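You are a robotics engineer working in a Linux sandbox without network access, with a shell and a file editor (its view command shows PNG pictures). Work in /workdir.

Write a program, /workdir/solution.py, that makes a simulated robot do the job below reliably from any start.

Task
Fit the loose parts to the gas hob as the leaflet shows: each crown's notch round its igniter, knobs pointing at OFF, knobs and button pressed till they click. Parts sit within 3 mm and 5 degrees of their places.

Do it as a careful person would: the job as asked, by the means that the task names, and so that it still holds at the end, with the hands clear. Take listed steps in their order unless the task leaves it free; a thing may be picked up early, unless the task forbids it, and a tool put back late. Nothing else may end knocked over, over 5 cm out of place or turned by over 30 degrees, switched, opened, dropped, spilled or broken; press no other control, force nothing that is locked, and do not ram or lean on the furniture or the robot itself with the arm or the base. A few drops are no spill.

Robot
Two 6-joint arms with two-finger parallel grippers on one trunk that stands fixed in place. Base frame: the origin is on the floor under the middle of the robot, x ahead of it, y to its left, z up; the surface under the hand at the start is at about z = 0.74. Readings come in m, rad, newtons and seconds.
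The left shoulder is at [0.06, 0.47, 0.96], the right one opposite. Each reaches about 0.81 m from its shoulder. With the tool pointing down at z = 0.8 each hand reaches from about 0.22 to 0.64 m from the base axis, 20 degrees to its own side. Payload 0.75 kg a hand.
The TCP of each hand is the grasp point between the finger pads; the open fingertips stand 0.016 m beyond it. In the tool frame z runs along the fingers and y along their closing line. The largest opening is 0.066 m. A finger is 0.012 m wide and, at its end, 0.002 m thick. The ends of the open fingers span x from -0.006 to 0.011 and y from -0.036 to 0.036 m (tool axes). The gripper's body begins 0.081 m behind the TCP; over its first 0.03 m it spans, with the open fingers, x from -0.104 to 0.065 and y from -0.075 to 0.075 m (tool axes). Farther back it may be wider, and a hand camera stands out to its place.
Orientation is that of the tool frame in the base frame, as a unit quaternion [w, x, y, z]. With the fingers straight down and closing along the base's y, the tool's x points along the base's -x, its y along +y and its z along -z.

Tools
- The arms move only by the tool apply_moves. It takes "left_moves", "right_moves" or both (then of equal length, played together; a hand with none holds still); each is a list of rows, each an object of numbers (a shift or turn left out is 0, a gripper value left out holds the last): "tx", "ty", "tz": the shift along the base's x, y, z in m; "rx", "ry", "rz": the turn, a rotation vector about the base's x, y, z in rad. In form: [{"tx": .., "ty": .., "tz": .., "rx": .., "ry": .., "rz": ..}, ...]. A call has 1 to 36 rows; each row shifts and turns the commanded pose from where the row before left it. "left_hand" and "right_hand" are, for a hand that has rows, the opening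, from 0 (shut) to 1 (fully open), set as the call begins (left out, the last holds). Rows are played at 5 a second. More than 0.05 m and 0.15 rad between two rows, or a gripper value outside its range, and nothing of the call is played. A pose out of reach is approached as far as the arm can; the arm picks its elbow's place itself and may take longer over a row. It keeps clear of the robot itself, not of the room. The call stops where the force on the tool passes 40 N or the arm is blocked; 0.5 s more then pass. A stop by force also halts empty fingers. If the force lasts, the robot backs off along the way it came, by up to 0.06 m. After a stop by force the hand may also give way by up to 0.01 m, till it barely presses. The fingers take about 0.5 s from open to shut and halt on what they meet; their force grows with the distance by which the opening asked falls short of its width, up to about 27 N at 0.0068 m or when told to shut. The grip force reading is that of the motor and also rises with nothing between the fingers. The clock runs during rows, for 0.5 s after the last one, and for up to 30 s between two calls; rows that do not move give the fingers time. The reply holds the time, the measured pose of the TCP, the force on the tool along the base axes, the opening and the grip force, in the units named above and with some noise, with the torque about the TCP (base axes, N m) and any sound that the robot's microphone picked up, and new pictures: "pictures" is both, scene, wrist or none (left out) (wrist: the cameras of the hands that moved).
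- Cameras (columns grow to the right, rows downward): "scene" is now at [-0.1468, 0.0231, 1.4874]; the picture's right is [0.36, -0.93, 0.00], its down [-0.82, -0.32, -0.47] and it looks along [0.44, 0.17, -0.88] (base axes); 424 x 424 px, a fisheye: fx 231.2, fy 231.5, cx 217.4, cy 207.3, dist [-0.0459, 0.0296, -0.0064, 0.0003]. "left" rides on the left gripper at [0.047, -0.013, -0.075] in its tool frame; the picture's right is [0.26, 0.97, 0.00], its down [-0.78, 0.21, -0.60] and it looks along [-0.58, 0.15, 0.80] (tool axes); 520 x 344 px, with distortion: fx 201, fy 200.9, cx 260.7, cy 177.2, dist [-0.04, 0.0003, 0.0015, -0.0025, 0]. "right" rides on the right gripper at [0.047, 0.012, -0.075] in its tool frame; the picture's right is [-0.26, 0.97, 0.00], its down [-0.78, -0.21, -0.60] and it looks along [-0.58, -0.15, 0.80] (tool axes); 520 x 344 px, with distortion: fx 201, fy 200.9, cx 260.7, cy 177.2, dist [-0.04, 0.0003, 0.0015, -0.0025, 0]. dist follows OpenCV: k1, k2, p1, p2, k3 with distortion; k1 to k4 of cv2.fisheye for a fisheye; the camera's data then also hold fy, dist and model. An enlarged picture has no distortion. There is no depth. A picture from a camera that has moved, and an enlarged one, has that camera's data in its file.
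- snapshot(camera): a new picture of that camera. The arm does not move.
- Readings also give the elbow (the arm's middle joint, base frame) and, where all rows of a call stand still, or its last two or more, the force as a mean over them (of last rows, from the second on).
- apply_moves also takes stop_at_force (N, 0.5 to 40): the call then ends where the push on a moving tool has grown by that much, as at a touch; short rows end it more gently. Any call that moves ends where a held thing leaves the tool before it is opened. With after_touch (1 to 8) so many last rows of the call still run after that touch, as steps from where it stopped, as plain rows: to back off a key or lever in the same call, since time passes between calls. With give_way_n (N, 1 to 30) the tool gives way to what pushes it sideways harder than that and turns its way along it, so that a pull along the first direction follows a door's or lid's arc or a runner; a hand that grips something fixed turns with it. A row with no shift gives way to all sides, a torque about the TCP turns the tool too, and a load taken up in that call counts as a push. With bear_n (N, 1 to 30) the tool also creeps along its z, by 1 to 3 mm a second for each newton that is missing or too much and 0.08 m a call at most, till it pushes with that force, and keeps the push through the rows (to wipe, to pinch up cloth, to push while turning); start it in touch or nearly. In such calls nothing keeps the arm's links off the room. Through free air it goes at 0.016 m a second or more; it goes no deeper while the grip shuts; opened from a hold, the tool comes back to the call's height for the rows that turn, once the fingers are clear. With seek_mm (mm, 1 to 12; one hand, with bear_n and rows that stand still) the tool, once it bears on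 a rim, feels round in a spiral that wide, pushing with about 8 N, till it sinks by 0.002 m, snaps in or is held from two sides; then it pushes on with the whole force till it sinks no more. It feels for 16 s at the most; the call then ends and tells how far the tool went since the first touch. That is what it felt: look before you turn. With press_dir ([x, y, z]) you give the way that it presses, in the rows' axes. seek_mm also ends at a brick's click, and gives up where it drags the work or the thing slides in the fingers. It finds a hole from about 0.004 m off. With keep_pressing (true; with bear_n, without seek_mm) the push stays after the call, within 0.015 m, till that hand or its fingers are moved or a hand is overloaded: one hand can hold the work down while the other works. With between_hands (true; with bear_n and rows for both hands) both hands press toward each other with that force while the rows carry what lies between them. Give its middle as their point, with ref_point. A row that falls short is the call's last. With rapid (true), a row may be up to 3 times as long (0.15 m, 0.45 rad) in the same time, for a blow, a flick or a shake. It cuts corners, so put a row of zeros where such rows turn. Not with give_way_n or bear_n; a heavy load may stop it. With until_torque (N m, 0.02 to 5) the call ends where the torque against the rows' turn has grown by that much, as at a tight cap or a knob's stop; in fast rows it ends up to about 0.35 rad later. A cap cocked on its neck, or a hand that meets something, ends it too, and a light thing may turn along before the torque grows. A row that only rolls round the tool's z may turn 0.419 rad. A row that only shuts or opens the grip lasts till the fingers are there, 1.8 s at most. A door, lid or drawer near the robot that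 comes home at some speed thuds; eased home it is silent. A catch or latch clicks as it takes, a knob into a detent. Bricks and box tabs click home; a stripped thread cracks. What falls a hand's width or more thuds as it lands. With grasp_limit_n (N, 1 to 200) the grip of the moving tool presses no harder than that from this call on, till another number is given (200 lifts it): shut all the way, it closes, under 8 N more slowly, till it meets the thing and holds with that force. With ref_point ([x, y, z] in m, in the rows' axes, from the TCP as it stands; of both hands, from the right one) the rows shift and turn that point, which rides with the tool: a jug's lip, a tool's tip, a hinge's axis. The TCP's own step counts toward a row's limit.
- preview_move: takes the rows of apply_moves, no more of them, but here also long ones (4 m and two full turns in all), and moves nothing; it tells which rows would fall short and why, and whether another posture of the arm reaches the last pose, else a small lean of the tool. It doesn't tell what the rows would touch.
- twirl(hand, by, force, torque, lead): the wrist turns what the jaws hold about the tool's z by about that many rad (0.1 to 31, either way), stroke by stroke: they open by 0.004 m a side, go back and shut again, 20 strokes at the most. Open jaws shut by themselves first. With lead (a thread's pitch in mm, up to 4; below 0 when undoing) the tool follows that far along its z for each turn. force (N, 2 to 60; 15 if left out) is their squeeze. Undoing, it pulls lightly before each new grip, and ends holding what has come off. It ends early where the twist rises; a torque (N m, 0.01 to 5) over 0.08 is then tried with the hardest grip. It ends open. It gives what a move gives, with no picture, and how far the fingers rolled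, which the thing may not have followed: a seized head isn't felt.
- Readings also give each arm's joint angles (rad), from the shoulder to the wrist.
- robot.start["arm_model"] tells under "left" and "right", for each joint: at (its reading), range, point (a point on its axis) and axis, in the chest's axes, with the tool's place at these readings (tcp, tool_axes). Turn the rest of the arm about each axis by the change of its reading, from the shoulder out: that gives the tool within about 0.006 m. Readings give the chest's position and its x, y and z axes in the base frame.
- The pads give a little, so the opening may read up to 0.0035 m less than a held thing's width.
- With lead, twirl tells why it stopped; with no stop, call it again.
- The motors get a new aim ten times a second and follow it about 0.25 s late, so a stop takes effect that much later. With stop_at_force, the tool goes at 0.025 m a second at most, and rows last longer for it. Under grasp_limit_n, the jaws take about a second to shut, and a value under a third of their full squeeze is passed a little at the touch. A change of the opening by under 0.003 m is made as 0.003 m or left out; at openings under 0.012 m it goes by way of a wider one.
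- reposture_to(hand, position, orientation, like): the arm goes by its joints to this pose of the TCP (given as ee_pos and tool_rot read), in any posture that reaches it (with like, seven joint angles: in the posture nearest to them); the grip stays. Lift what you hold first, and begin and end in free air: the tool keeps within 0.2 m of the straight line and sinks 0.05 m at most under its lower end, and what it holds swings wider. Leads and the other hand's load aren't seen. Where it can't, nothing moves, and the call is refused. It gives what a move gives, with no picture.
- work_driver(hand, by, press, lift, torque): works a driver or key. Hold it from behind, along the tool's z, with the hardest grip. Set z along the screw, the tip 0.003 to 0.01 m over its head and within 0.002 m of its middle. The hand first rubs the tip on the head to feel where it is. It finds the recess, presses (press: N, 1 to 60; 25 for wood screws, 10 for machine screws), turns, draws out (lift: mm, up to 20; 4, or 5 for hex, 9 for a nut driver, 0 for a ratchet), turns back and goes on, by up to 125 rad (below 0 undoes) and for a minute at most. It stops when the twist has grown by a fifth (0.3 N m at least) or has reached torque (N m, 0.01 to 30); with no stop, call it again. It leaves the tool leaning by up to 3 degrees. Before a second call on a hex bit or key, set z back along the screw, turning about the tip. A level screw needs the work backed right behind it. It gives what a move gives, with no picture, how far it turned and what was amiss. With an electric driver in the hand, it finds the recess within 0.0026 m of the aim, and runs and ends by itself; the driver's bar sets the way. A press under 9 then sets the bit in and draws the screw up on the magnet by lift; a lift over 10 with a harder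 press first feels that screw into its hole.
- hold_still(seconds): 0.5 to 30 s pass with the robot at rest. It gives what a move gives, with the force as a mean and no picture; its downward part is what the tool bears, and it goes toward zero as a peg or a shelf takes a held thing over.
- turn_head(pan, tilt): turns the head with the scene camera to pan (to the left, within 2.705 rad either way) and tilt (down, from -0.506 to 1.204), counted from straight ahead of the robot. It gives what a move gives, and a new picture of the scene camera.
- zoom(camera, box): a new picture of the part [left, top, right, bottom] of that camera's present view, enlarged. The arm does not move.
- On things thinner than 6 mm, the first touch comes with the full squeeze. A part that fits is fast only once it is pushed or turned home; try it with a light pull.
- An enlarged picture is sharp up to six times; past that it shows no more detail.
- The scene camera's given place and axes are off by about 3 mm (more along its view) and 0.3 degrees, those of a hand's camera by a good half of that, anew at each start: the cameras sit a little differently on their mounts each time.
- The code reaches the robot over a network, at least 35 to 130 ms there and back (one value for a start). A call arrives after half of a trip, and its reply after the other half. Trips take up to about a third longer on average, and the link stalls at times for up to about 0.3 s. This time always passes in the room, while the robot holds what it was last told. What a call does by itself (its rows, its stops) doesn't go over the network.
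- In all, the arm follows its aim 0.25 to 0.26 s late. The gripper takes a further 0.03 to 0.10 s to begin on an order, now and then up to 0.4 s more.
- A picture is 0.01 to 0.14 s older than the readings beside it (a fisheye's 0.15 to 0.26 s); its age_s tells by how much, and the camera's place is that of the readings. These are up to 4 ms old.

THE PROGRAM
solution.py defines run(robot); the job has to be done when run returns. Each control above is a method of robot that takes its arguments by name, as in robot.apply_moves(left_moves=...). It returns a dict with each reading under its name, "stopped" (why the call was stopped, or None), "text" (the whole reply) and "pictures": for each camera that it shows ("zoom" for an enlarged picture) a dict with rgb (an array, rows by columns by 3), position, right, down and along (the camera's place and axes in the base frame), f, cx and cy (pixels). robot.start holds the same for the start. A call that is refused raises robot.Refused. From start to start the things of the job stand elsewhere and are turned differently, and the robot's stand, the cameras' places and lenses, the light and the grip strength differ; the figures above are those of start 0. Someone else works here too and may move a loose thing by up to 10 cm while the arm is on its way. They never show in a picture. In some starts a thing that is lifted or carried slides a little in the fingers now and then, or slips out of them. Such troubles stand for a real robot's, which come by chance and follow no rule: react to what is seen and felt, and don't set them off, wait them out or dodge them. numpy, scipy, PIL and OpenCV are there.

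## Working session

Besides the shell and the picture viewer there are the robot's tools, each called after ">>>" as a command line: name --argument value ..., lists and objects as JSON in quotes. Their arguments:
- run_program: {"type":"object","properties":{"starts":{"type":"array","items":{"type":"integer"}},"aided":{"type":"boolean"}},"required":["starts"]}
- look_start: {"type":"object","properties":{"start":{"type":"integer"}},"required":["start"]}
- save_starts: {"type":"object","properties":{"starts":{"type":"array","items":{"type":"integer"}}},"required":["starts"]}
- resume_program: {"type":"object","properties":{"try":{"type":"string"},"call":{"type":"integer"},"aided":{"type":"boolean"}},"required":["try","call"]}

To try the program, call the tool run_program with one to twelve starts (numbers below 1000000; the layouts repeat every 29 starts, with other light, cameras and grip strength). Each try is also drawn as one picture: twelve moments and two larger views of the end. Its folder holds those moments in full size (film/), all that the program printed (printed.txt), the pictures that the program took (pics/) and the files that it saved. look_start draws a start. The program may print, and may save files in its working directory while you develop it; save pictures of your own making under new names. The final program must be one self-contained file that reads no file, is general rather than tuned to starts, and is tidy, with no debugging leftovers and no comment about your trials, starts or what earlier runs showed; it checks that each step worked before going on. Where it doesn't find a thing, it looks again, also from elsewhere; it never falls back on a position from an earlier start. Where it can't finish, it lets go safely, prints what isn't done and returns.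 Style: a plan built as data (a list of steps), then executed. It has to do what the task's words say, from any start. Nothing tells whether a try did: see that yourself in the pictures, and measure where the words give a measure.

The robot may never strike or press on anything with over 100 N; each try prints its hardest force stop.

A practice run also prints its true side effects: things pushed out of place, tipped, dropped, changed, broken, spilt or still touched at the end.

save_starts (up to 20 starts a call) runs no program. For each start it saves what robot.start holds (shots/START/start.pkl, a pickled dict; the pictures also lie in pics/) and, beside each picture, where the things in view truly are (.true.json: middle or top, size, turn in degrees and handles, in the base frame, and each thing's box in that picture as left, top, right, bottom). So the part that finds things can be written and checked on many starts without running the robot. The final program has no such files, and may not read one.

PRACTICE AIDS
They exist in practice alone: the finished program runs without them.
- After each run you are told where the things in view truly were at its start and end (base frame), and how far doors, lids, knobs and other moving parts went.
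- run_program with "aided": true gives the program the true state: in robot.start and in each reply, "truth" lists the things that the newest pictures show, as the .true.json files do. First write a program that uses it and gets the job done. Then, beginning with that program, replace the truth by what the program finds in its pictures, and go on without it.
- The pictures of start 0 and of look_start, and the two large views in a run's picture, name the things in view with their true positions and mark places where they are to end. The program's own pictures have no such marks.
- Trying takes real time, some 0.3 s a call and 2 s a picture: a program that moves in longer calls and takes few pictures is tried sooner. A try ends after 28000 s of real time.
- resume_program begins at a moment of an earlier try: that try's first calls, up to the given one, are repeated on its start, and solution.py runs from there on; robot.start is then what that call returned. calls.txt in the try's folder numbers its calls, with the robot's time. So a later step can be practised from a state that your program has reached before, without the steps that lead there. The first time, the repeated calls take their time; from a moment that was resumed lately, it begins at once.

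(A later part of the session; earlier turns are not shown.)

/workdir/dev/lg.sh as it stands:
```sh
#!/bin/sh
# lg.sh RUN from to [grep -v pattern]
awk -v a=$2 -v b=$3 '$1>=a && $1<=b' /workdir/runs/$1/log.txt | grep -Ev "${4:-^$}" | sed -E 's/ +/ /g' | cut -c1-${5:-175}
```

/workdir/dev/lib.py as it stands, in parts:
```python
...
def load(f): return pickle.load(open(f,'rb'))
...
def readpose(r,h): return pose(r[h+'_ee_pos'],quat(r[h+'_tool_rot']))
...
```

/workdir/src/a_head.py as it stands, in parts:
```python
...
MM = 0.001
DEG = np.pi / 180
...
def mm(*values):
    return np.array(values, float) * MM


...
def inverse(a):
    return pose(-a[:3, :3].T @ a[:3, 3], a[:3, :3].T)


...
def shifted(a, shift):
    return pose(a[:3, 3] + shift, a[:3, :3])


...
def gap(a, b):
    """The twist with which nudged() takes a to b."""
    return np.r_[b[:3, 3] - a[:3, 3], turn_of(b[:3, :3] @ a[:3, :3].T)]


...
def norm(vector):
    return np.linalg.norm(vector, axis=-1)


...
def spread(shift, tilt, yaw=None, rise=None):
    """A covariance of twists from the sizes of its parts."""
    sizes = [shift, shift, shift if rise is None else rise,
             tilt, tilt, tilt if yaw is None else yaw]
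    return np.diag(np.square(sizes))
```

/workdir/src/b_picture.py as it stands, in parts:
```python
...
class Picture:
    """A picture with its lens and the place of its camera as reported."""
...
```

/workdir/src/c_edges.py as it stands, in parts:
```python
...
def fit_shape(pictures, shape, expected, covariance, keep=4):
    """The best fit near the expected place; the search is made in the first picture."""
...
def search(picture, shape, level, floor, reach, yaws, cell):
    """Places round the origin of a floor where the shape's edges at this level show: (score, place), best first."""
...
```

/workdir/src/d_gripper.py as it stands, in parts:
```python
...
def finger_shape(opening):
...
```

```bash
cd /workdir; cat src/d_gripper.py; sed -n '/^class PushFit/,/^class [A-OQ-Z]/p' src/g_parts.py
```

```text
# ---------------------------------------------------------------- gripper

WIDEST = 0.066
DOWN = np.diag([-1.0, 1.0, -1.0])
PAD = mm(3.5, 0, 8)       # the point between the finger pads that is put on a part's hold
TIP = mm(3.8, 0, 15.4)    # the middle of the shut fingers' end
TILTS = np.array([-30, -20, -10, 0, 8, 16, 24, 32, 40, 47]) * DEG
# Corners of one finger in the tool frame, with y counted from its tip's inner face.
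TIP_FRONT = np.array([8.6, -0.1, 15.4]) * MM
TIP_BACK = np.array([-1.0, -0.1, 15.4]) * MM
TIP_OUTER = np.array([8.6, 2.3, 15.4]) * MM
SPINE = np.array([14.5, 15.0, -14.0]) * MM
HEEL = np.array([-18.6, 4.7, -34.0]) * MM
FINGER_BLOCKS = [
    np.array([TIP_FRONT, TIP_BACK, TIP_OUTER, [-0.001, 0.0023, 0.0154], [0.021, 0.005, -0.044],
              [0.021, 0.028, -0.044], [-0.027, 0.0055, -0.054], [-0.027, 0.028, -0.054]]),
    np.array([[x, y, z] for x, z in [(20, -37), (28, -42), (31, -50), (28, -58), (-27, -54), (-27, -62)]
              for y in (5.5, 29)]) * MM,
    np.array([[x, y, z] for x in (-22, 22) for y in (3, 31) for z in (-56, -74)]) * MM,
]


def tool_rotation(yaw, tilt=0.0):
    """Fingers down, leaning by tilt toward the direction yaw and closing across it."""
    return about_z(yaw) @ about_y(-tilt) @ DOWN


def on_finger(points, side, opening):
    return (np.asarray(points) + [0, opening / 2, 0]) * [1, side, 1]


def finger_shape(opening):
    shape = Shape()
    for side in (1, -1):
        front, back, outer, spine, heel = on_finger(
            [TIP_FRONT, TIP_BACK, TIP_OUTER, SPINE, HEEL], side, opening)
        shape.line(0.9 * front + 0.1 * back, 0.1 * front + 0.9 * back, [0, -side, 1], DARK, step=MM)
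        shape.line(0.95 * outer + 0.05 * spine, spine, [1, 0, 1], DARK, step=1.5 * MM)
        shape.line(0.97 * back + 0.03 * heel, heel, [0, -side, 0], DARK, step=2 * MM)
    return shape


def finger_blocks(opening):
    return [on_finger(block, side, opening) for side in (1, -1) for block in FINGER_BLOCKS]


def hand_points(opening):
    """Points that outline the hand in the tool frame, and the grade of clearance that each needs."""
    finger = []
    for z in (15.4, 11, 6, 0, -7, -15, -24, -34, -45, -57, -68):
        back = 15.4 - z
        across = (-32, 32) if z < -40 else (-2 - 0.37 * back, 9 + 0.22 * back)
        finger.append(box(across, (0, min(2.3 + 0.43 * back, 30)), (z, z), 4)[::4])
    fingers = [on_finger(np.vstack(finger), side, opening) for side in (1, -1)]
    body = [box((-22, 22), (-75, 0), (-70, -95), 4), box((-22, 22), (0, 75), (-70, -95), 4),
            box((35, 66), (-25, 25), (-69, -91), 4), box((-115, -40), (-24, 24), (-88, -135), 4),
            box((-38, 38), (-38, 38), (-95, -230), 4)]
    points = np.vstack(fingers + body)
    return points, np.digitize(-points[:, 2], mm(5, 40))


class PushFit(Kind):
    """A small part with a bore in its foot. Its profile gives radius and height of foot, seam, shoulder and top."""

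    clicks, may_lean = True, False

    def __init__(self, name, profile):
        (radius, _), *_, (_, level), (_, height) = profile
        super().__init__(name, radius, height, level, 2 * radius, 12)
        self.profile = profile
        self.blocks = [np.vstack([drum(radius, z, z) for radius, z in profile])]
        foot, seam, shoulder, _ = profile
        for (radius, z), facing in [(foot, NEAR), (foot, (0, -1)), (seam, NEAR), (shoulder, NEAR), (shoulder, (0, 1))]:
            self.underside.circle(mm(0, 0, z), radius * MM, ANY, 0.5, facing, step=MM)
        self.underside.circle(mm(0, 0, 1.5), 3 * MM, DARK, facing=(0, -1))
        on_side = OnSide(self)
        self.toppled = [OnHead(self, on_side), on_side]

    def is_there(self, picture, fit):
        return fit.matched > TRACKED and not self.shows_bore(picture, fit.place)


class Knob(PushFit):
```

```bash
cd /workdir; for f in runs/0{35,36,37,39,44}_start*/log.txt; do grep -m1 " HOB " $f | grep -o "float64([0-9.]*)\|, 0\.5)" | tr -d 'float()' | sed 's/^64//' | xargs echo ${f:5:12}; done | awk '$2<0.88||$3<0.88'; sh dev/lg.sh 044_start129 0 36 "^$" 170 | grep -v "crown\|cap\|support\|knob"; sed -n '/^class Knob/,$p' src/g_parts.py | head -50; cat dev/vf.py | head -30
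```

```text
044_start129 0.95 0.71
044_start132 0.99 0.56
 1 cross left [0.27 0.47 1.08] miss [-0.4 0.7 6.2 -0.6 -0.5 0.2]
 2 cross right [ 0.27 -0.47 1.08] miss [-0.3 -1.3 5.2 0.5 -0.2 0.0]
 4 fit 4 hob m0.91 n520 [-6.4 -7.1 3.8 0.2 -0.3 0.2] 
 5 fit 5 spark button m0.75 n89 [1.0 0.8 -0.0 0.0 0.1 -0.0] mark 0.00 spot
 5 fit 5 spark button m0.36 n43 [0.7 -0.3 0.3 -0.0 0.0 -0.0] mark 0.00 spot
 5 fit 5 spark button m0.56 n67 [-0.1 1.0 0.0 -0.0 -0.1 0.0] mark 0.00 spot
 5 fit 5 spark button m0.33 n39 [1.5 -0.4 0.7 -0.0 0.0 0.0] mark 0.00 spot
 6 fit 6 spark button m0.75 n89 [0.5 0.3 -0.2 0.0 0.1 0.0] mark 0.00 spot
 6 fit 6 spark button m0.35 n42 [1.2 0.4 0.5 -0.0 0.0 -0.0] mark 0.00 spot
 10 fit 10 spark button m0.72 n85 [0.8 0.3 -0.1 0.0 0.1 0.0] mark 0.00 spot
 10 fit 10 spark button m0.35 n42 [1.4 0.2 0.6 -0.0 0.0 -0.0] mark 0.00 spot
 10 fit 10 spark button m0.53 n63 [-0.3 0.3 -0.0 -0.0 -0.1 -0.0] mark 0.00 spot
 11 fit 11 spark button m0.72 n85 [0.4 0.0 -0.3 0.0 0.1 0.0] mark 0.00 spot
 11 fit 11 spark button m0.36 n42 [1.0 -0.1 0.4 -0.0 0.0 0.0] mark 0.00 spot
 19 ADOPT 37 sightings -> 13
 20 cross right [ 0.315 -0.017 1.02 ] miss [-0.1 -0.4 -7.7 -0.8 0.6 -0.2]
 21 fit 21 other m0.67 n70 [-1.5 1.6 0.5 -0.0 -0.0 0.0] 
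 22 fit 22 hob m0.76 n366 [-25.1 2.3 -11.3 -0.8 0.6 4.0] 
 23 cross right [ 0.315 -0.017 0.93 ] miss [-3.6 0.3 -8.0 -0.7 1.0 -0.1]
 24 fit 24 other m0.67 n70 [-2.2 0.4 0.4 -0.0 -0.0 0.0] 
 25 fit 25 hob m0.77 n192 [-0.0 2.3 1.0 0.2 -0.0 -0.2] 
 26 cross right [0.354 0.053 0.93 ] miss [0.2 -1.3 -9.1 -1.3 0.4 0.3]
 27 fit 27 other m0.68 n70 [-1.3 1.7 0.8 -0.0 -0.0 0.0] 
 28 fit 28 hob m0.78 n277 [1.8 -0.6 -0.2 -0.0 -0.0 0.3] 
 29 cross right [ 0.27 -0.47 1.08] miss [0.7 3.6 2.8 -0.1 -1.0 -0.5]
 30 cross left [0.355 0.358 1.02 ] miss [1.3 -1.0 -1.8 -0.3 0.5 0.0]
 31 fit 31 hob m0.78 n378 [-10.9 -11.6 -0.5 -2.4 1.5 2.6] 
 32 cross left [0.355 0.358 0.93 ] miss [0.9 1.8 -1.2 0.7 0.3 -0.3]
 33 fit 33 hob m0.78 n251 [-0.3 0.6 -0.1 -0.2 0.1 -0.0] 
 34 cross left [0.43 0.33 0.93] miss [-1.3 1.1 -4.3 -0.0 1.0 0.2]
 35 fit 35 hob m0.77 n358 [1.6 1.8 0.9 0.2 -0.2 0.1] 
 35 ACT find
 35 HOB [0.4956 0.3049 0.7855] 0.18 None leaflet [266.6 42.7 -45.5 0.0 0.0 2.3] [(array([ 0.014, -0. , -0.002, -0.053, -0.007, -0.021, 0.003, 0.002, -0.001]), np.float64(
 35 part spark button [-10.1 -417.6 -45.7 0.0 0.1 0.0] True
 36 cross left [0.349 0.02 0.847] miss [-2.7 1.7 -7.9 2.1 0.7 -0.1]
class Knob(PushFit):
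    period = 2 * np.pi
    clear_mark = 0.7

    def __init__(self):
        super().__init__("knob", [(18, 0), (18, 12.6), (16.5, 22.9), (15, 24)])
        for (radius, z), weight, facing in zip(self.profile, (0.7, 0.4, 1, 0.7), (NEAR, (1, 0.15), (1, 1), (0, 0))):
            self.outline.circle(mm(0, 0, z), radius * MM, ANY, weight, facing, step=1.5 * MM)
        for side in (1, -1):
            self.mark.line(mm(4.5, side * 1.63, 24.5), mm(13.5, side * 1.63, 24.5), [0, side, 0], LIGHT, step=0.7 * MM)
        self.mark.line(mm(2.9, -1, 24.5), mm(2.9, 1, 24.5), [-1, 0, 0], LIGHT)

    @staticmethod
    def has_colour(difference):
        return difference[0] < -0.15 or difference[1] < -0.15


class Button(PushFit):
    def __init__(self):
        super().__init__("spark button", [(9, 0), (9, 8.9), (9, 14.9), (8, 16)])
        for radius, z, weight, facing in [(9, 0, 1, NEAR), (9, 14.9, 1, (1, 1)), (8, 16, 0.7, (0, 0))]:
            self.outline.circle(mm(0, 0, z), radius * MM, ANY, weight, facing, step=MM)

    @staticmethod
    def has_colour(difference):
        return difference[2] > 0.12

    def is_there(self, picture, fit):
        return super().is_there(picture, fit) and self.stands_out(picture, fit.place)[2] > 0.035

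    def looks_right(self, picture, fit, marked):
        return fit.matched > 0.3 and self.has_colour(self.stands_out(picture, fit.place))


class Toppled(Kind):
    """A part that has fallen over about y. Tipped back as far as a hand can, it drops into its next stance."""

    def __init__(self, proper, next_stance, fall, radius, height, level, width, hold):
        super().__init__(f"toppled {proper.name}", radius, height, level, width, hold)
        self.proper, self.next_stance, self.may_lean = proper, next_stance, proper.may_lean
        lie = self.resting(fall)
        self.tipped = self.resting(fall - proper.tipping, proper.headroom) @ inverse(lie)
        self.blocks = [carry(lie, block) for block in proper.blocks]
        self.outline.include(proper.underside, lie)

    def resting(self, fall, headroom=0.0):
        """The place of the proper part with its middle over the origin, fallen by this much and touching the floor."""
        place = pose(rotation=about_y(fall)) @ pose(-self.proper.height / 2 * UP)
        return shifted(place, max(-carry(place, np.vstack(self.proper.blocks))[:, 2].min(), headroom) * UP)

"""vf.py run call[:k] ... -> view/a.png with the fits drawn (green fit, red expected)"""
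exec(open('/workdir/dev/lib.py').read())
def records(run):
    f=open(f'/workdir/runs/{run}/fits.pkl','rb'); L=[]
    while True:
        try: L.append(pickle.load(f))
        except Exception: return L
import functools
@functools.cache
def files_of(run):
    calls=[l.split() for l in open(f'/workdir/runs/{run}/calls.txt')]
    N=[int(c[0]) for c in calls if c[3] in('zoom','snapshot','turn_head')]
    F=sorted((f for f in glob.glob(f'/workdir/runs/{run}/pics/*.png') if not os.path.basename(f).startswith('000')),key=lambda f:int(os.path.basename(f).split('_')[0]))
    return dict(zip(N,F))
def picture_of(run,d):
    p=Picture.__new__(Picture); p.__dict__.update(d); p._blurred={}
    p.rgb=cv2.imread(files_of(run)[d["number"]])[:,:,::-1].copy()
    p.hidden=np.unpackbits(d['hidden'])[:p.rgb.shape[0]*p.rgb.shape[1]].reshape(p.rgb.shape[:2])>0
    return p
def shape_of(r):
    if r['shape']=='hob': return HOB_SHAPE
    if r['shape']=='other':
        s=Shape(); s.rows=r['rows']; s.solids=r['solids']; return s
    return [k for k in KINDS + [t for k in KINDS for t in k.toppled] if k.name + ('' if k.proper is k else ' ' + type(k).__name__)==r['shape']][0].shape
if __name__=='__main__':
    args=sys.argv[1:]; scale=1; cols=3; L=[]; run=None; raw=False
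    for a in args:
        if a[0]=='x': scale=float(a[1:]); continue
        if a[0]=='c': cols=int(a[1:]); continue
        if a=='raw': raw=not raw; continue
```

```bash
cd /workdir; cat src/c_edges.py
```

```text
# ------------------------------------------------------------ edge models

DARK, LIGHT, ANY = 1, -1, 0
NEAR, FAR = (1, 0), (-1, 0)       # the half of a circle that shows


def drum(radius, bottom, top):
    """The corners of a block that holds an upright cylinder."""
    angles = np.arange(16) * np.pi / 8
    return np.array([[radius * np.cos(a), radius * np.sin(a), z] for z in (bottom, top) for a in angles]) * MM


def box(x, y, z, count=2):
    return np.array(list(itertools.product(*(np.linspace(*span, count) for span in (x, y, z))))) * MM


class Shape:
    """Edges that can be seen, and the solids that can hide them.

    A row holds an edge point, its tangent, its outward direction, the side from which it shows,
    its shade (whether the inner side is the darker one, the lighter one, or either) and its weight.
    """

    def __init__(self):
        self.rows = np.zeros((0, 14))
        self.solids = []

    def _add(self, points, tangents, outward, shade, weight, facing):
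        count = len(points)
        columns = [points, tangents, outward, facing, [shade], [weight]]
        block = np.hstack([np.broadcast_to(c, (count, np.shape(c)[-1])) for c in columns])
        self.rows = np.vstack([self.rows, block])

    def circle(self, centre, radius, shade=ANY, weight=1.0, facing=(0, 0), arc=(0, 2 * np.pi), step=3 * MM):
        """A level circle; it shows only where the direction facing (outward, upward) is turned to the camera."""
        count = max(16, int((arc[1] - arc[0]) * radius / step))
        angles = arc[0] + (np.arange(count) + 0.5) * (arc[1] - arc[0]) / count
        outward = np.c_[np.cos(angles), np.sin(angles), 0 * angles]
        facing = facing[0] * outward + facing[1] * UP
        self._add(centre + radius * outward, np.cross(UP, outward), outward, shade, weight, facing)

    def line(self, start, end, outward, shade=ANY, weight=1.0, facing=(0, 0, 0), step=3 * MM):
        start, end = np.asarray(start, float), np.asarray(end, float)
        count = max(3, int(norm(end - start) / step))
        along = (np.arange(count)[:, None] + 0.5) / count
        self._add(start + along * (end - start), unit(end - start), outward, shade, weight, facing)

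    def ring(self, centre, height, outer, inner=0.0):
        """A solid or hollow cylinder that stands on centre."""
        self.solids.append(np.r_[centre, height, outer, inner])

    def include(self, other, place):
        """Adds the edges and solids of another shape, given in the frame of this place."""
        rows = other.rows.copy()
        rows[:, :3] = carry(place, rows[:, :3])
        for k in (3, 6, 9):
            rows[:, k:k + 3] = rows[:, k:k + 3] @ place[:3, :3].T
        self.rows = np.vstack([self.rows, rows])
        self.solids += [np.r_[carry(place, s[:3]), s[3:]] for s in other.solids]

    def hides(self, points, eye, margin=-0.3 * MM):
        """Which points lie behind a solid, seen from the eye."""
        hidden = np.zeros(len(points), bool)
        rays = eye - points
        rise = np.where(np.abs(rays[:, 2]) < 1e-6, 1e-6, rays[:, 2])
        for x, y, z, height, outer, inner in self.solids:
            level = np.linspace(-margin, height + margin, 7)[:, None]
            share = (z + level - points[:, 2]) / rise
            radius = norm(points[:, :2] + share[..., None] * rays[:, :2] - [x, y])
            inside = (radius < outer + margin) & (radius > (inner - margin if inner else -1))
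            hidden |= np.any(inside & (share > 0) & (share < 1), axis=0)
        return hidden

    def seen_from(self, eye):
        rows = self.rows
        rows = rows[np.sum(rows[:, 9:12] * (eye - rows[:, :3]), axis=1) >= 0]
        return rows[~self.hides(rows[:, :3], eye)]


@dataclass
class Fit:
    """A shape's pose in a camera's frame, and how well the picture bears it out."""
    place: np.ndarray
    covariance: np.ndarray
    matched: float
    count: float


def project_edges(picture, rows, place):
    """Pixels and outward picture normals of the edge points."""
    points = carry(place, rows[:, :3])
    pixels = picture.pixels(points)
    tangents = picture.pixels(points + 1e-4 * rows[:, 3:6] @ place[:3, :3].T) - pixels
    outward = picture.pixels(points + 1e-4 * rows[:, 6:9] @ place[:3, :3].T) - pixels
    normals = unit(np.c_[tangents[:, 1], -tangents[:, 0]])
    normals *= np.where(np.sum(normals * outward, axis=1) < 0, -1, 1)[:, None]
    return points, pixels, normals


def visible_edges(picture, shape, place):
    rows = shape.seen_from(inverse(place)[:3, 3])
    points = carry(place, rows[:, :3])
    return rows[(points[:, 2] > 0.02) & picture.shows(picture.pixels(points))]


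def contrast(change, shade):
    """How much a change of colour across an edge looks like that edge."""
    whole = norm(change)
    return np.where(shade == ANY, whole, np.where(change[..., 0] * shade > 0, whole, 0))


def find_edges(picture, pixels, normals, shade, reach):
    """The offset along each normal of the best edge within reach, and its strength."""
    sigma = 0.8 if reach < 5 else 1.3
    step = 0.5 if reach < 5 else 1.0
    offsets = np.arange(-np.ceil(reach / step) - 2, np.ceil(reach / step) + 3) * step
    tangents = np.c_[-normals[:, 1], normals[:, 0]]
    across = pixels[:, None] + offsets[:, None] * normals[:, None]
    profile = sum(picture.sample(across + k * tangents[:, None], sigma) for k in (-1.5, 0, 1.5)) / 3
    strength = contrast((profile[:, 2:] - profile[:, :-2]) * sigma / step, shade[:, None])
    left, middle, right = strength[:, :-2], strength[:, 1:-1], strength[:, 2:]
    offsets = offsets[2:-2]
    peaks = (middle >= left) & (middle > right) & picture.shows(across[:, 2:-2], 1)
    merit = np.where(peaks, np.sqrt(middle) * np.exp(-0.5 * (offsets / reach) ** 2), 0)
    best = np.arange(len(pixels)), np.argmax(merit, axis=1)
    bend = np.minimum(left[best] - 2 * middle[best] + right[best], -1e-9)
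    fine = np.clip(0.5 * (left[best] - right[best]) / bend, -0.5, 0.5)
    return offsets[best[1]] + fine * step, np.where(merit[best] > 0, middle[best], 0)


def edge_equations(picture, shape, place, reach):
    """Per edge point: how a twist of the place moves it, its miss, and its weight."""
    rows = visible_edges(picture, shape, place)
    if len(rows) == 0:
        return np.zeros((0, 6)), np.zeros(0), np.zeros(0), np.zeros(0)
    points, pixels, normals = project_edges(picture, rows, place)
    miss, strength = find_edges(picture, pixels, normals, rows[:, 12], reach)
    slope = np.stack([np.sum((picture.pixels(points + 1e-5 * axis) - pixels) * normals, axis=1) / 1e-5
                      for axis in np.eye(3)], axis=1)
    jacobian = np.c_[slope, np.cross(points - place[:3, 3], slope)]
    return jacobian, miss, np.clip((strength - 0.015) / 0.05, 0, 1) * rows[:, 13], rows[:, 13]


def refine(pictures, shape, place, expected, covariance, reaches):
    """Pulls the shape onto the edges of pictures that one camera took from one place."""
    stiffness = np.linalg.inv(covariance)
    for reach in reaches:
        parts = [edge_equations(picture, shape, place, reach) for picture in pictures]
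        jacobian, miss, weight, worth = (np.concatenate(p) for p in zip(*parts))
        offset, twist = gap(expected, place), np.zeros(6)
        for scale in (reach / 2, reach / 3, reach / 4):
            trust = weight / (1 + ((miss - jacobian @ twist) / scale) ** 2) ** 2 / (3 * scale) ** 2
            information = stiffness + jacobian.T @ (trust[:, None] * jacobian)
            twist = np.linalg.solve(information, jacobian.T @ (trust * miss) - stiffness @ offset)
        place = nudged(place, twist)
    count = np.sum(weight * np.exp(-0.5 * ((miss - jacobian @ twist) / 0.8) ** 2))
    return Fit(place, np.linalg.inv(information), count / max(worth.sum(), 1e-9), count)


def promising_places(picture, shape, expected, covariance, keep, tries=1500):
    """The best of many places drawn round the expected one, judged on blurred edges."""
    rows = visible_edges(picture, shape, expected)
    if len(rows) < 8:
        return []
    rows = rows[np.linspace(0, len(rows) - 1, min(len(rows), 200)).astype(int)]
    points, _, normals = project_edges(picture, rows, expected)
    arms = points - expected[:3, 3]
    draws = np.random.default_rng(0).standard_normal((tries, 6)) * 1.2
    twists = draws @ np.linalg.cholesky(covariance).T
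    turns = Rotation.from_rotvec(twists[:, 3:]).as_matrix()
    pixels = picture.pixels(arms @ turns.transpose(0, 2, 1) + expected[:3, 3] + twists[:, None, :3])
    width = float(np.clip(np.rint(np.median(np.std(pixels, axis=0)) / 6), 1, 4))
    change = (picture.sample(pixels + width * normals, width)
              - picture.sample(pixels - width * normals, width))
    merit = np.tanh(contrast(change, rows[:, 12]) / 0.2) * picture.shows(pixels) @ rows[:, 13]
    chosen = []
    for k in np.argsort(-merit)[:100]:
        if all(np.mean(norm(pixels[k] - pixels[j])) > 3 * width for j in chosen):
            chosen.append(k)
    return [nudged(expected, twists[k]) for k in chosen[:keep]]


def merit_of(fit, expected, covariance):
    offset = gap(expected, fit.place)
    return fit.count - 0.5 * offset @ np.linalg.solve(covariance, offset)


def fit_shape(pictures, shape, expected, covariance, keep=4):
    """The best fit near the expected place; the search is made in the first picture."""
    def best(starts, reaches):
        fits = [refine(pictures[:1], shape, s, expected, covariance, reaches) for s in starts]
        return max(fits, key=lambda fit: merit_of(fit, expected, covariance)).place

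    starts = [expected] + (promising_places(pictures[0], shape, expected, covariance, keep) if keep else [])
    place = best(starts, (10, 7, 5, 3, 2))
    # A chamfer has two edges side by side, so the right ones may lie a little nearer or farther.
    place = best([shifted(place, place[:3, 3] * share) for share in (0, -0.04, -0.02, 0.02, 0.04)], (3, 2, 2))
    return refine(pictures, shape, place, expected, covariance, (4, 3, 2, 2, 1.5, 1.5))


def search(picture, shape, level, floor, reach, yaws, cell):
    """Places round the origin of a floor where the shape's edges at this level show: (score, place), best first."""
    rows = shape.rows[np.abs(shape.rows[:, 2] - level) < 5 * MM]
    extent = int(norm(rows[:, :2]).max() / cell) + 2
    steps = np.arange(-int(reach / cell) - extent, int(reach / cell) + extent + 1) * cell
    plane = carry(floor, np.stack(np.broadcast_arrays(steps[:, None], steps, level), axis=-1))
    pixels = picture.locate(plane)
    footprint = np.median(norm(np.diff(pixels, axis=0)))
    view = picture.sample(pixels, max(0.8, round(0.5 * footprint)))
    along_x, along_y = np.gradient(cv2.GaussianBlur(view, (0, 0), 0.7), axis=(0, 1))
    slope = (along_x + 1j * along_y) ** 2
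    direction = slope.sum(axis=2) / (np.abs(slope).sum(axis=2) + 0.025 ** 2)
    direction *= picture.shows(pixels) & ((plane - picture.camera[:3, 3]) @ picture.camera[:3, 2] > 0.02)
    scores = []
    for yaw in yaws:
        spots = (rows[:, 0] + 1j * rows[:, 1]) * np.exp(1j * yaw) / cell + extent * (1 + 1j)
        normals = (rows[:, 4] - 1j * rows[:, 3]) * np.exp(1j * yaw)
        kernel = np.zeros((2 * extent + 1,) * 2, complex)
        np.add.at(kernel, (np.rint(spots.real).astype(int), np.rint(spots.imag).astype(int)),
                  rows[:, 13] * normals ** 2 / rows[:, 13].sum())
        score = sum(cv2.filter2D(np.float32(part(direction)), -1, np.float32(part(kernel)))
                    for part in (np.real, np.imag))
        scores.append(score[extent:-extent, extent:-extent])
    best, which = np.max(scores, axis=0), np.argmax(scores, axis=0)
    peaks = np.argwhere((best == ndimage.maximum_filter(best, 9)) & (best > 0.1))
    found = [(best[i, j], floor @ pose([steps[i + extent], steps[j + extent], 0], about_z(yaws[which[i, j]])))
             for i, j in peaks]
    return sorted(found, key=lambda item: -item[0])
```

```bash
cd /workdir; grep "fit .* other" runs/044_start132/log.txt | head -5; python3 dev/vf.py x2 c2 044_start129 21 24 044_start132 21 24; sed -n 30,60p dev/vf.py
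```

```text
  21   fit 21 other m0.54 n56 [-0.4 -3.0 -0.8 0.0 -0.0 0.0] 
  24   fit 24 other m0.56 n59 [3.7 -3.5 0.9 0.0 -0.0 0.1] 
  27   fit 27 other m0.49 n51 [-1.0 -2.3 -1.9 0.0 0.0 0.0] 
        if a=='raw': raw=not raw; continue
        if 'start' in a: run=a; R=records(run); continue
        n,_,k=a.partition(':'); M=[r for r in R if r['pics'][0]['number']==int(n)]
        if not M:
            L.append(cv2.resize(cv2.imread(files_of(run)[int(n)]),None,fx=scale,fy=scale)); continue
        items=[M[int(k)]] if k else M
        p=picture_of(run,items[0]['pics'][0])
        L.append(draw(p,[] if raw else [(shape_of(r),r['place'],(0,255,0)) for r in items],scale,'%s %s m%.2f %s'%(n,items[-1]['shape'],items[-1]['matched'],items[-1]['note'])))
    grid(L,min(cols,len(L)))
```

View /workdir/view/a.png

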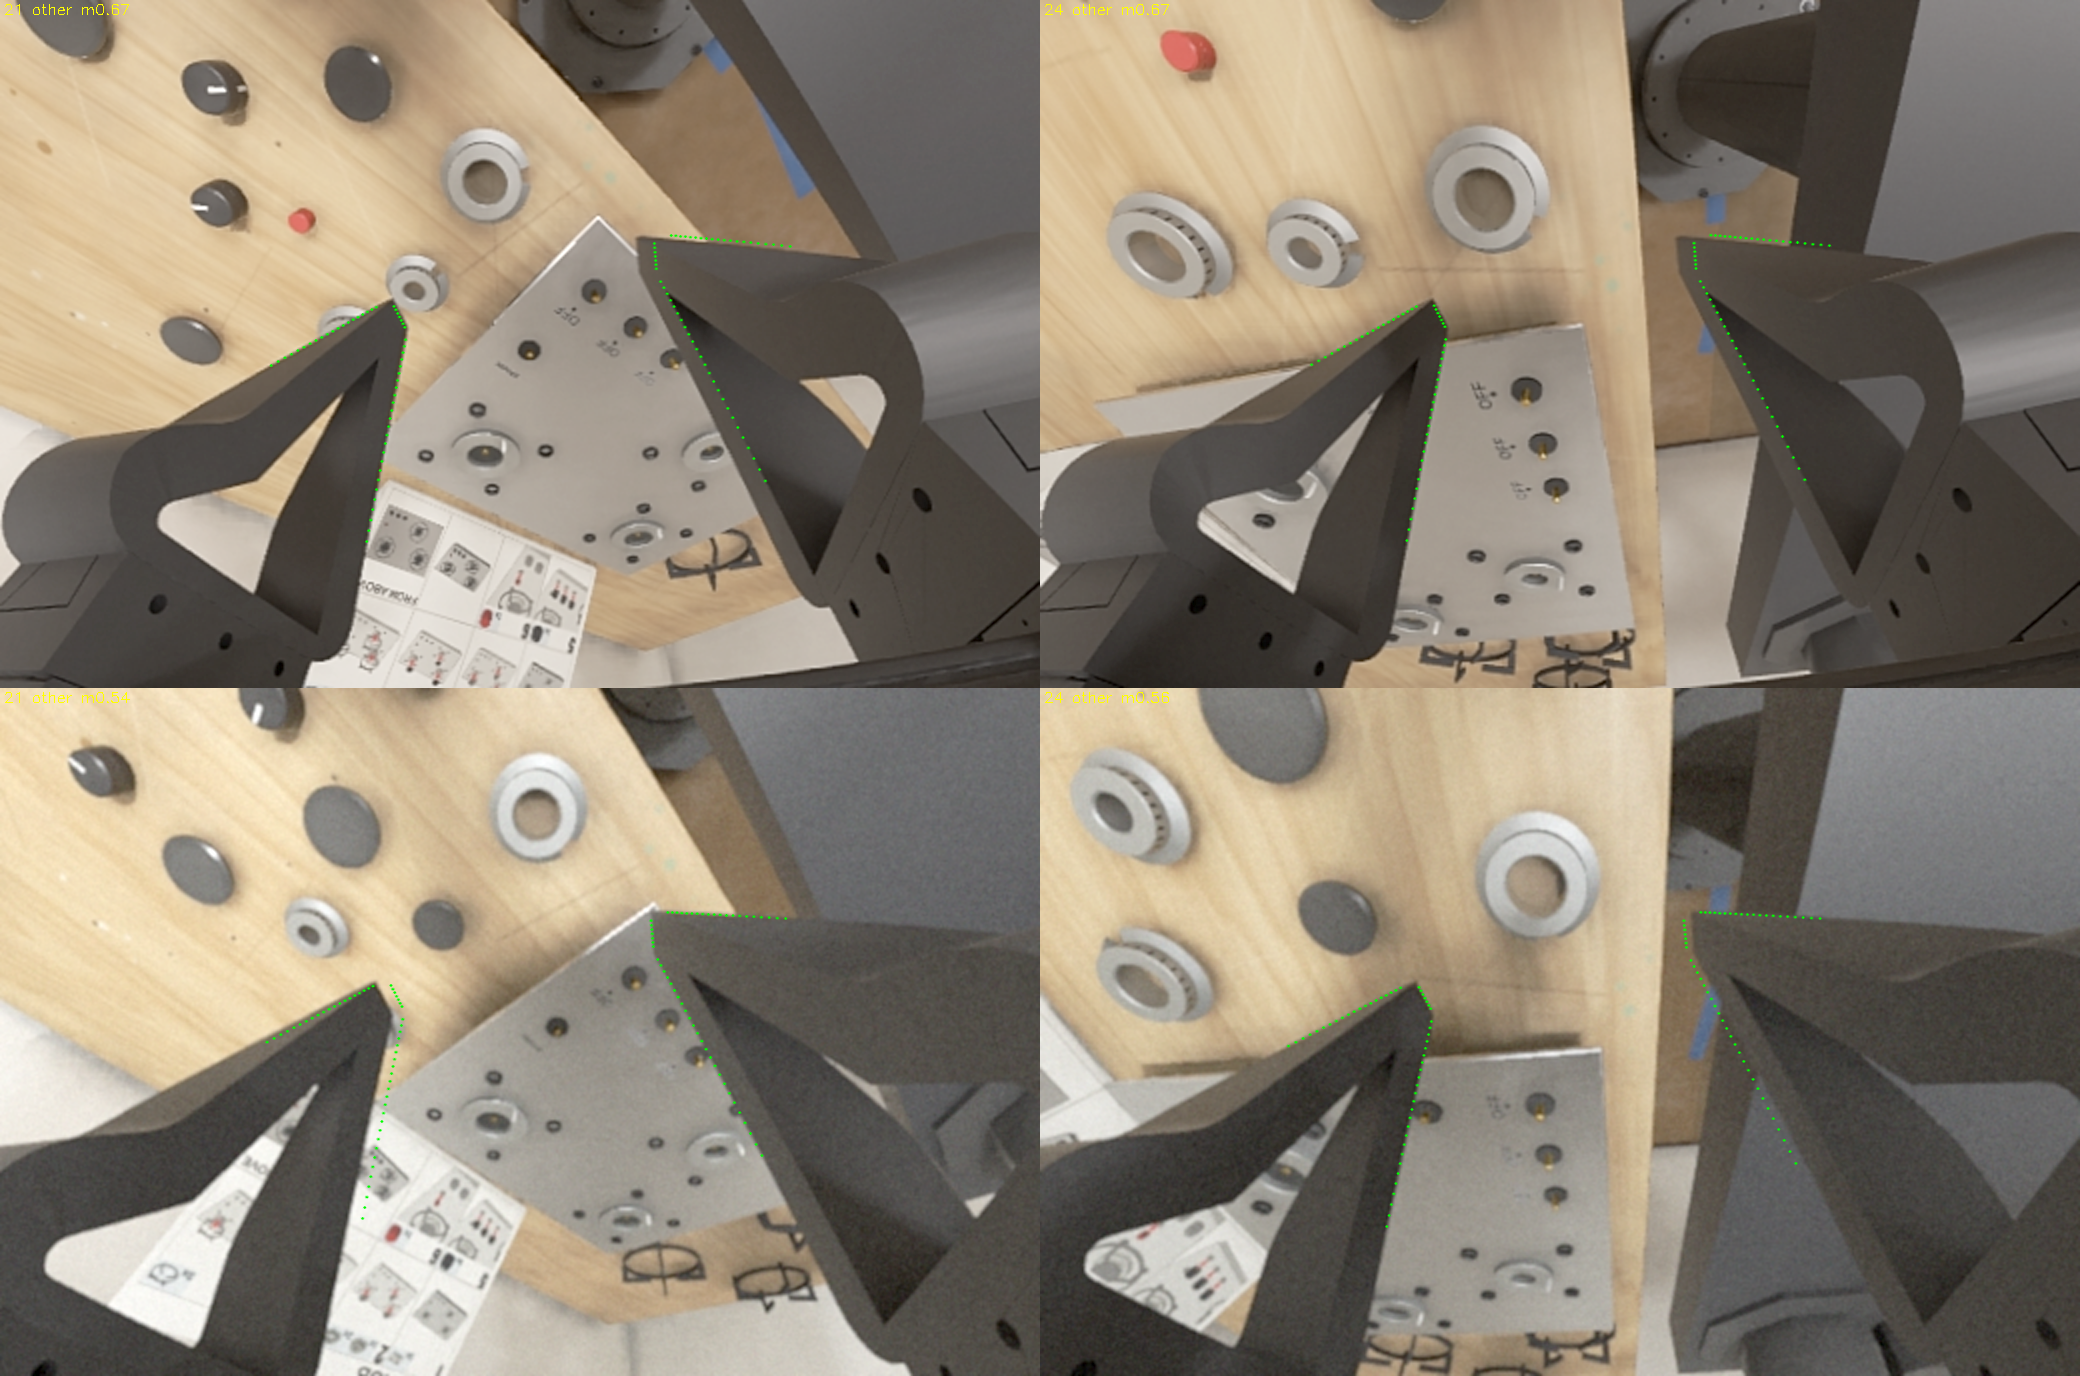

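>>> save_starts --starts '[129,132]'

```text
shots/129: start.pkl, pics/000_scene.true.json, pics/000_right.true.json, pics/000_left.true.json
shots/132: start.pkl, pics/000_scene.true.json, pics/000_right.true.json, pics/000_left.true.json
```

```bash
cd /workdir; ls shots | xargs; cat dev/lib.py | head -20; ls runs/044_start129/pics | head -5; cat runs/044_start129/pics/000_right.json | head -c 900
```

```text
0 1 10 11 12 129 13 132 14 15 16 17 18 19 2 20 21 22 23 24 25 26 27 28 3 4 5 6 7 8 9
import pickle,glob,sys,time,os
for f in sorted(glob.glob('/workdir/src/[a-z]_*.py')): exec(compile(open(f).read(),f,'exec'))
np.set_printoptions(precision=4,suppress=True,linewidth=170)
def load(f): return pickle.load(open(f,'rb'))
def quat(q): return Rotation.from_quat([q[1],q[2],q[3],q[0]]).as_matrix()
def readpose(r,h): return pose(r[h+'_ee_pos'],quat(r[h+'_tool_rot']))
def draw(pic,items,scale=2,text=None):
    im=cv2.resize(np.ascontiguousarray(pic.rgb[:,:,::-1]),None,fx=scale,fy=scale,interpolation=cv2.INTER_CUBIC)
    im=(255*(im/255.)**0.7).astype(np.uint8)
    m=cv2.resize(pic.hidden.astype(np.uint8),None,fx=scale,fy=scale,interpolation=cv2.INTER_NEAREST)
    cv2.drawContours(im,cv2.findContours(m,cv2.RETR_LIST,cv2.CHAIN_APPROX_NONE)[0],-1,(255,0,255),1)
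    for shape,place,col in items:
        rows=visible_edges(pic,shape,place)
        for u in pic.pixels(carry(place,rows[:,:3])):
            cv2.circle(im,tuple(np.rint(((u+.5)*scale-.5)*16).astype(int)),12,col,-1,cv2.LINE_AA,4)
    if text: cv2.putText(im,text,(3,14),0,.5,(0,255,255),1)
    return im
def grid(L,cols,f='/workdir/view/a.png'):
    h=max(i.shape[0] for i in L); w=max(i.shape[1] for i in L)
    L=[np.pad(i,((0,h-i.shape[0]),(0,w-i.shape[1]),(0,0))) for i in L]
000_left.json
000_left.png
000_right.json
000_right.png
000_scene.json
{"position": [0.2674, -0.1471, 1.1335], "right": [0.2503, 0.9681, -0.0108], "down": [0.7821, -0.1956, 0.5918], "along": [0.5708, -0.1566, -0.806], "f": 201.0, "cx": 260.7, "cy": 177.2, "fy": 200.9, "dist": [-0.04, 0.0003, 0.0015, -0.0025, 0], "model": "radial", "age_s": 0.016}
```

```bash
cd /workdir; cat > dev/t60.py <<'E'
exec(open('/workdir/dev/lib.py').read())
import json
from multiprocessing import Pool
def pic(path):
    d=json.load(open(path+'.json')); d['rgb']=cv2.imread(path+'.png')[:,:,::-1].copy(); return Picture(d)
s=load('shots/0/start.pkl')
TOLD={h:inverse(readpose(s,h))@Picture(s['pictures'][h]).camera for h in('left','right')}
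runs={}
for d in sorted(glob.glob('runs/0[2-4]*_start*')):
    if os.path.exists(d+'/pics/000_right.json') and d[5:8] not in('040','041','042','043'): runs[int(d.split('start')[1])]=d
def one(a):
    n,h=a; p=pic(f'{runs[n]}/pics/000_{h}'); e=inverse(TOLD[h]); out=[]
    for cov in COVS:
        f=fit_shape([p],finger_shape(0.0659),e,cov,keep=12); out.append(np.r_[f.matched,gap(e,f.place)[:3]/MM])
    best=max((fit_shape([p],finger_shape(0.0659),shifted(e,mm(0,0,z)),COVS[1],keep=12) for z in(-10,-5,0,5,10)),key=lambda f:f.matched)
    out.append(np.r_[best.matched,gap(e,best.place)[:3]/MM])
    return n,h,np.array(out)
COVS=[spread(2.5*MM,0.25*DEG),spread(2.5*MM,0.25*DEG,rise=5*MM)]
if __name__=='__main__':
    R=Pool(os.cpu_count()).map(one,[(n,h) for n in runs for h in('left','right')])
    pickle.dump(R,open('/tmp/t60.pkl','wb'))
    B=np.array([r[2][-1] for r in R]); ok=B[:,0]>0.8; print(len(B),ok.sum(),B[ok].mean(0),B[ok].std(0),B[ok].min(0),B[ok].max(0))
    for n,h,o in R:
        if o[:,0].min()<0.8 or np.ptp(o[:,3])>1.5: print(n,h,*o.round(2))
E
nproc; OMP_NUM_THREADS=1 timeout 560 python3 dev/t60.py
```

```text
2
208 208 [ 0.9667  0.4607 -0.2385 -0.6314] [0.0183 1.4546 0.9836 2.2442] [ 0.9119 -3.4443 -2.8127 -6.6245] [0.9932 5.3004 1.9577 7.1435]
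54 left [ 0.67  2.2   0.25 -2.88] [ 0.98  1.5   0.84 -5.04] [ 0.98  1.5   0.84 -5.04]
113 left [ 0.61 -0.9  -0.56 -1.9 ] [ 0.93  0.39  1.09 -6.38] [ 0.93  0.39  1.11 -6.41]
117 left [ 0.66  1.38 -0.25 -2.53] [ 0.97  0.38  0.58 -5.64] [ 0.98  0.39  0.61 -5.71]
129 right [0.71 2.27 0.42 0.35] [ 0.95  0.39 -0.83  7.14] [ 0.95  0.39 -0.83  7.14]
130 left [ 0.66  0.26 -1.26 -2.81] [ 0.97 -0.86 -0.26 -6.53] [ 0.97 -0.85 -0.22 -6.62]
```

```bash
cd /workdir; cat > dev/t61.py <<'E'
exec(open('/workdir/dev/lib.py').read())
from multiprocessing import Pool
def one(a):
    n,h=a; s=load(f'shots/{n}/start.pkl'); p=Picture(s['pictures'][h]); told=inverse(readpose(s,h))@p.camera; e=inverse(told); out=[]
    for cov in COVS:
        f=fit_shape([p],finger_shape(s[h+'_grip_width']),e,cov,keep=12); out.append(np.r_[f.matched,gap(e,f.place)[:3]/MM])
    return n,h,np.array(out),told[:3,3]/MM,p.focal[0]
COVS=[spread(2.5*MM,0.25*DEG),spread(2.5*MM,0.25*DEG,rise=5*MM),spread(2*MM,0.25*DEG,rise=4.5*MM)]
if __name__=='__main__':
    R=Pool(2).map(one,[(int(n),h) for n in os.listdir('shots') for h in('left','right')])
    B=np.array([r[2][1] for r in R]); ok=B[:,0]>0.8; print(len(B),ok.sum(),B[ok].mean(0),B[ok].std(0),B[ok].min(0),B[ok].max(0))
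    print(np.array([r[3] for r in R if r[1]=='right']).std(0), np.unique([r[4] for r in R]))
    for n,h,o,t,f in R:
        if o[:,0].min()<0.8 or np.ptp(o[:,3])>1.0: print(n,h,*o.round(2),t.round(1))
E
OMP_NUM_THREADS=1 timeout 560 python3 dev/t61.py
```

```text
62 62 [ 0.9653 -0.0819  0.1478 -0.163 ] [0.0171 1.4497 1.539  2.3889] [ 0.9212 -3.2645 -3.8957 -5.9986] [0.9909 3.6946 3.0219 6.9774]
[1.1942 1.1549 0.1746] [201.]
132 right [ 0.51 -1.58 -2.53 -1.01] [ 0.95 -3.05 -0.97 -6.  ] [ 0.95 -3.05 -0.96 -6.  ] [ 48.7  11.5 -74.8]
129 right [0.71 2.29 0.2  0.12] [ 0.95  0.35 -1.12  6.98] [ 0.94  0.35 -1.11  6.96] [ 47.3  13.8 -75. ]
```

```bash
cd /workdir; cat > dev/t62.py <<'E'
exec(open('/workdir/dev/lib.py').read())
from multiprocessing import Pool
def one(a):
    n,h=a; s=load(f'shots/{n}/start.pkl'); p=Picture(s['pictures'][h]); told=inverse(readpose(s,h))@p.camera; e=inverse(told); out=[]
    sh=finger_shape(s[h+'_grip_width']); cov=spread(2.5*MM,0.25*DEG,rise=5*MM)
    true=fit_shape([p],sh,e,cov,keep=12).place; rng=np.random.default_rng(n)
    for z in (-11,-8,8,11):
        e2=shifted(true,np.r_[rng.normal(0,2,2),z]*MM)
        f=fit_shape([p],sh,e2,cov,keep=12)
        g=max([f]+[fit_shape([p],sh,shifted(e2,mm(0,0,k)),cov,keep=12) for k in(-6,6)],key=lambda f:f.matched)
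        out.append([z,norm(gap(true,f.place)[:3])/MM,norm(gap(true,g.place)[:3])/MM])
    return out
if __name__=='__main__':
    R=np.array(Pool(2).map(one,[(int(n),h) for n in sorted(os.listdir('shots'))[:20] for h in('left','right')]))
    print((R[:,:,1:]>1).sum(0), len(R))
E
OMP_NUM_THREADS=1 timeout 560 python3 dev/t62.py
python3 - <<'E'
import glob,re,numpy as np
rows=[]
for f in sorted(sum((glob.glob('/workdir/runs/%s_start*/log.txt'%p) for p in '035 036 037 039 044'.split()),[])):
    L=open(f).read().split('\n'); seq=[]; kind=''
    for l in L:
        if 'LEG' in l: kind=l; seq=[]
        m=re.search(r'steer \[([^\]]*)\] dz (\S+) F \[([^\]]*)\]',l)
        if m: seq.append((int(l.split()[0]),np.array(m[1].split(),float),float(m[2]),np.array(m[3].split(),float)))
        if 'grip 0.0' in l and seq:
            k=max([i for i,x in enumerate(seq) if x[2]<-9] or [len(seq)-1]); rows.append((f[14:26],kind,seq[k:],l)); seq=[]
print(len(rows))
fz=np.array([max(x[3][2] for x in r[2]) for r in rows]); print(np.percentile(fz,[50,90,99]), (fz>=9).sum(), (fz>=12).sum())
for r in rows:
    if max(x[3][2] for x in r[2])>=10: print(r[0],r[2][0][0],r[1].split('LEG')[1][:20],r[1].split('tilt')[1][:3],[(x[1][2],x[3][2]) for x in r[2]].__repr__().replace('np.float64',''),r[3].split('grip')[1][:12])
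E
```

```text
[[1 0]
 [1 0]
 [3 0]
 [5 0]] 40
1268
[ 4.  5. 11.] 23 11
035_start76/ 236  right small cap fro  16 [((2.3), (3.0)), ((-0.4), (8.0)), ((-0.3), (10.0))]  0.0 -> 46.2
035_start84/ 429  right medium cap fr  0  [((5.6), (8.0)), ((4.5), (11.0)), ((-2.1), (7.0))]  0.0 -> 60.1
036_start89/ 323  right medium cap fr  47 [((2.5), (8.0)), ((2.4), (10.0)), ((2.3), (6.0))]  0.0 -> 60.7
036_start89/ 344  right medium cap fr  32 [((2.1), (6.0)), ((2.1), (7.0)), ((2.1), (10.0))]  0.0 -> 60.7
036_start91/ 285  left medium cap fro  8  [((-1.0), (8.0)), ((-0.8), (8.0)), ((-0.7), (10.0))]  0.0 -> 60.1
037_start106 131  left small crown fr  16 [((1.6), (5.0)), ((-0.2), (5.0)), ((-0.5), (5.0)), ((-0.5), (5.0)), ((-1.9), (2.0)), ((2.2), (13.0)), ((2.4), (25.0)), ((2.6), (27.0)), ((-0.3), (25.0))]  0.0 -> 41.6
037_start108 136  left medium crown f  24 [((-4.5), (11.0)), ((-4.3), (-1.0)), ((7.4), (-6.0))]  0.0 -> 54.8
039_start120 383  left small cap from  8  [((1.1), (9.0)), ((1.3), (11.0))]  0.0 -> 46.4
044_start127 775  right knob from [12  16 [((-0.5), (4.0)), ((-1.0), (10.0)), ((-0.8), (5.0))]  0.0 -> 34.5
044_start129 204  right medium cap fr  0  [((4.6), (11.0)), ((4.6), (18.0)), ((4.5), (25.0))]  0.0 -> 60.1
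044_start129 269  right small cap fro  8  [((4.9), (10.0)), ((4.8), (19.0)), ((4.6), (26.0))]  0.0 -> 46.2
044_start129 347  right medium cap fr  40 [((2.9), (8.0)), ((2.8), (10.0)), ((3.0), (8.0))]  0.0 -> 59.2
044_start129 523  right knob from [-6  8  [((3.4), (8.0)), ((3.4), (18.0)), ((3.4), (24.0))]  0.0 -> 43.3
044_start129 538  right knob from [-6  8  [((3.1), (15.0)), ((3.1), (22.0)), ((3.1), (28.0))]  0.0 -> 50.2
044_start129 556  right knob from [-6  8  [((3.4), (8.0)), ((3.3), (14.0)), ((3.3), (15.0))]  0.0 -> 32.8
044_start129 649  right knob from [12  8  [((3.6), (5.0)), ((2.8), (9.0)), ((2.8), (13.0))]  0.0 -> 32.8
044_start129 730  right knob from [-1  0  [((2.7), (12.0)), ((2.7), (21.0)), ((2.6), (27.0))]  0.0 -> 50.8
044_start129 744  right knob from [-1  8  [((3.2), (14.0)), ((3.2), (23.0)), ((3.2), (29.0))]  0.0 -> 46.2
044_start129 758  right knob from [-1  8  [((3.7), (21.0)), ((3.7), (31.0)), ((3.8), (6.0))]  0.0 -> 33.6
044_start129 844  right spark button   8  [((2.8), (10.0)), ((2.7), (15.0)), ((2.7), (24.0))]  0.0 -> 15.3
```

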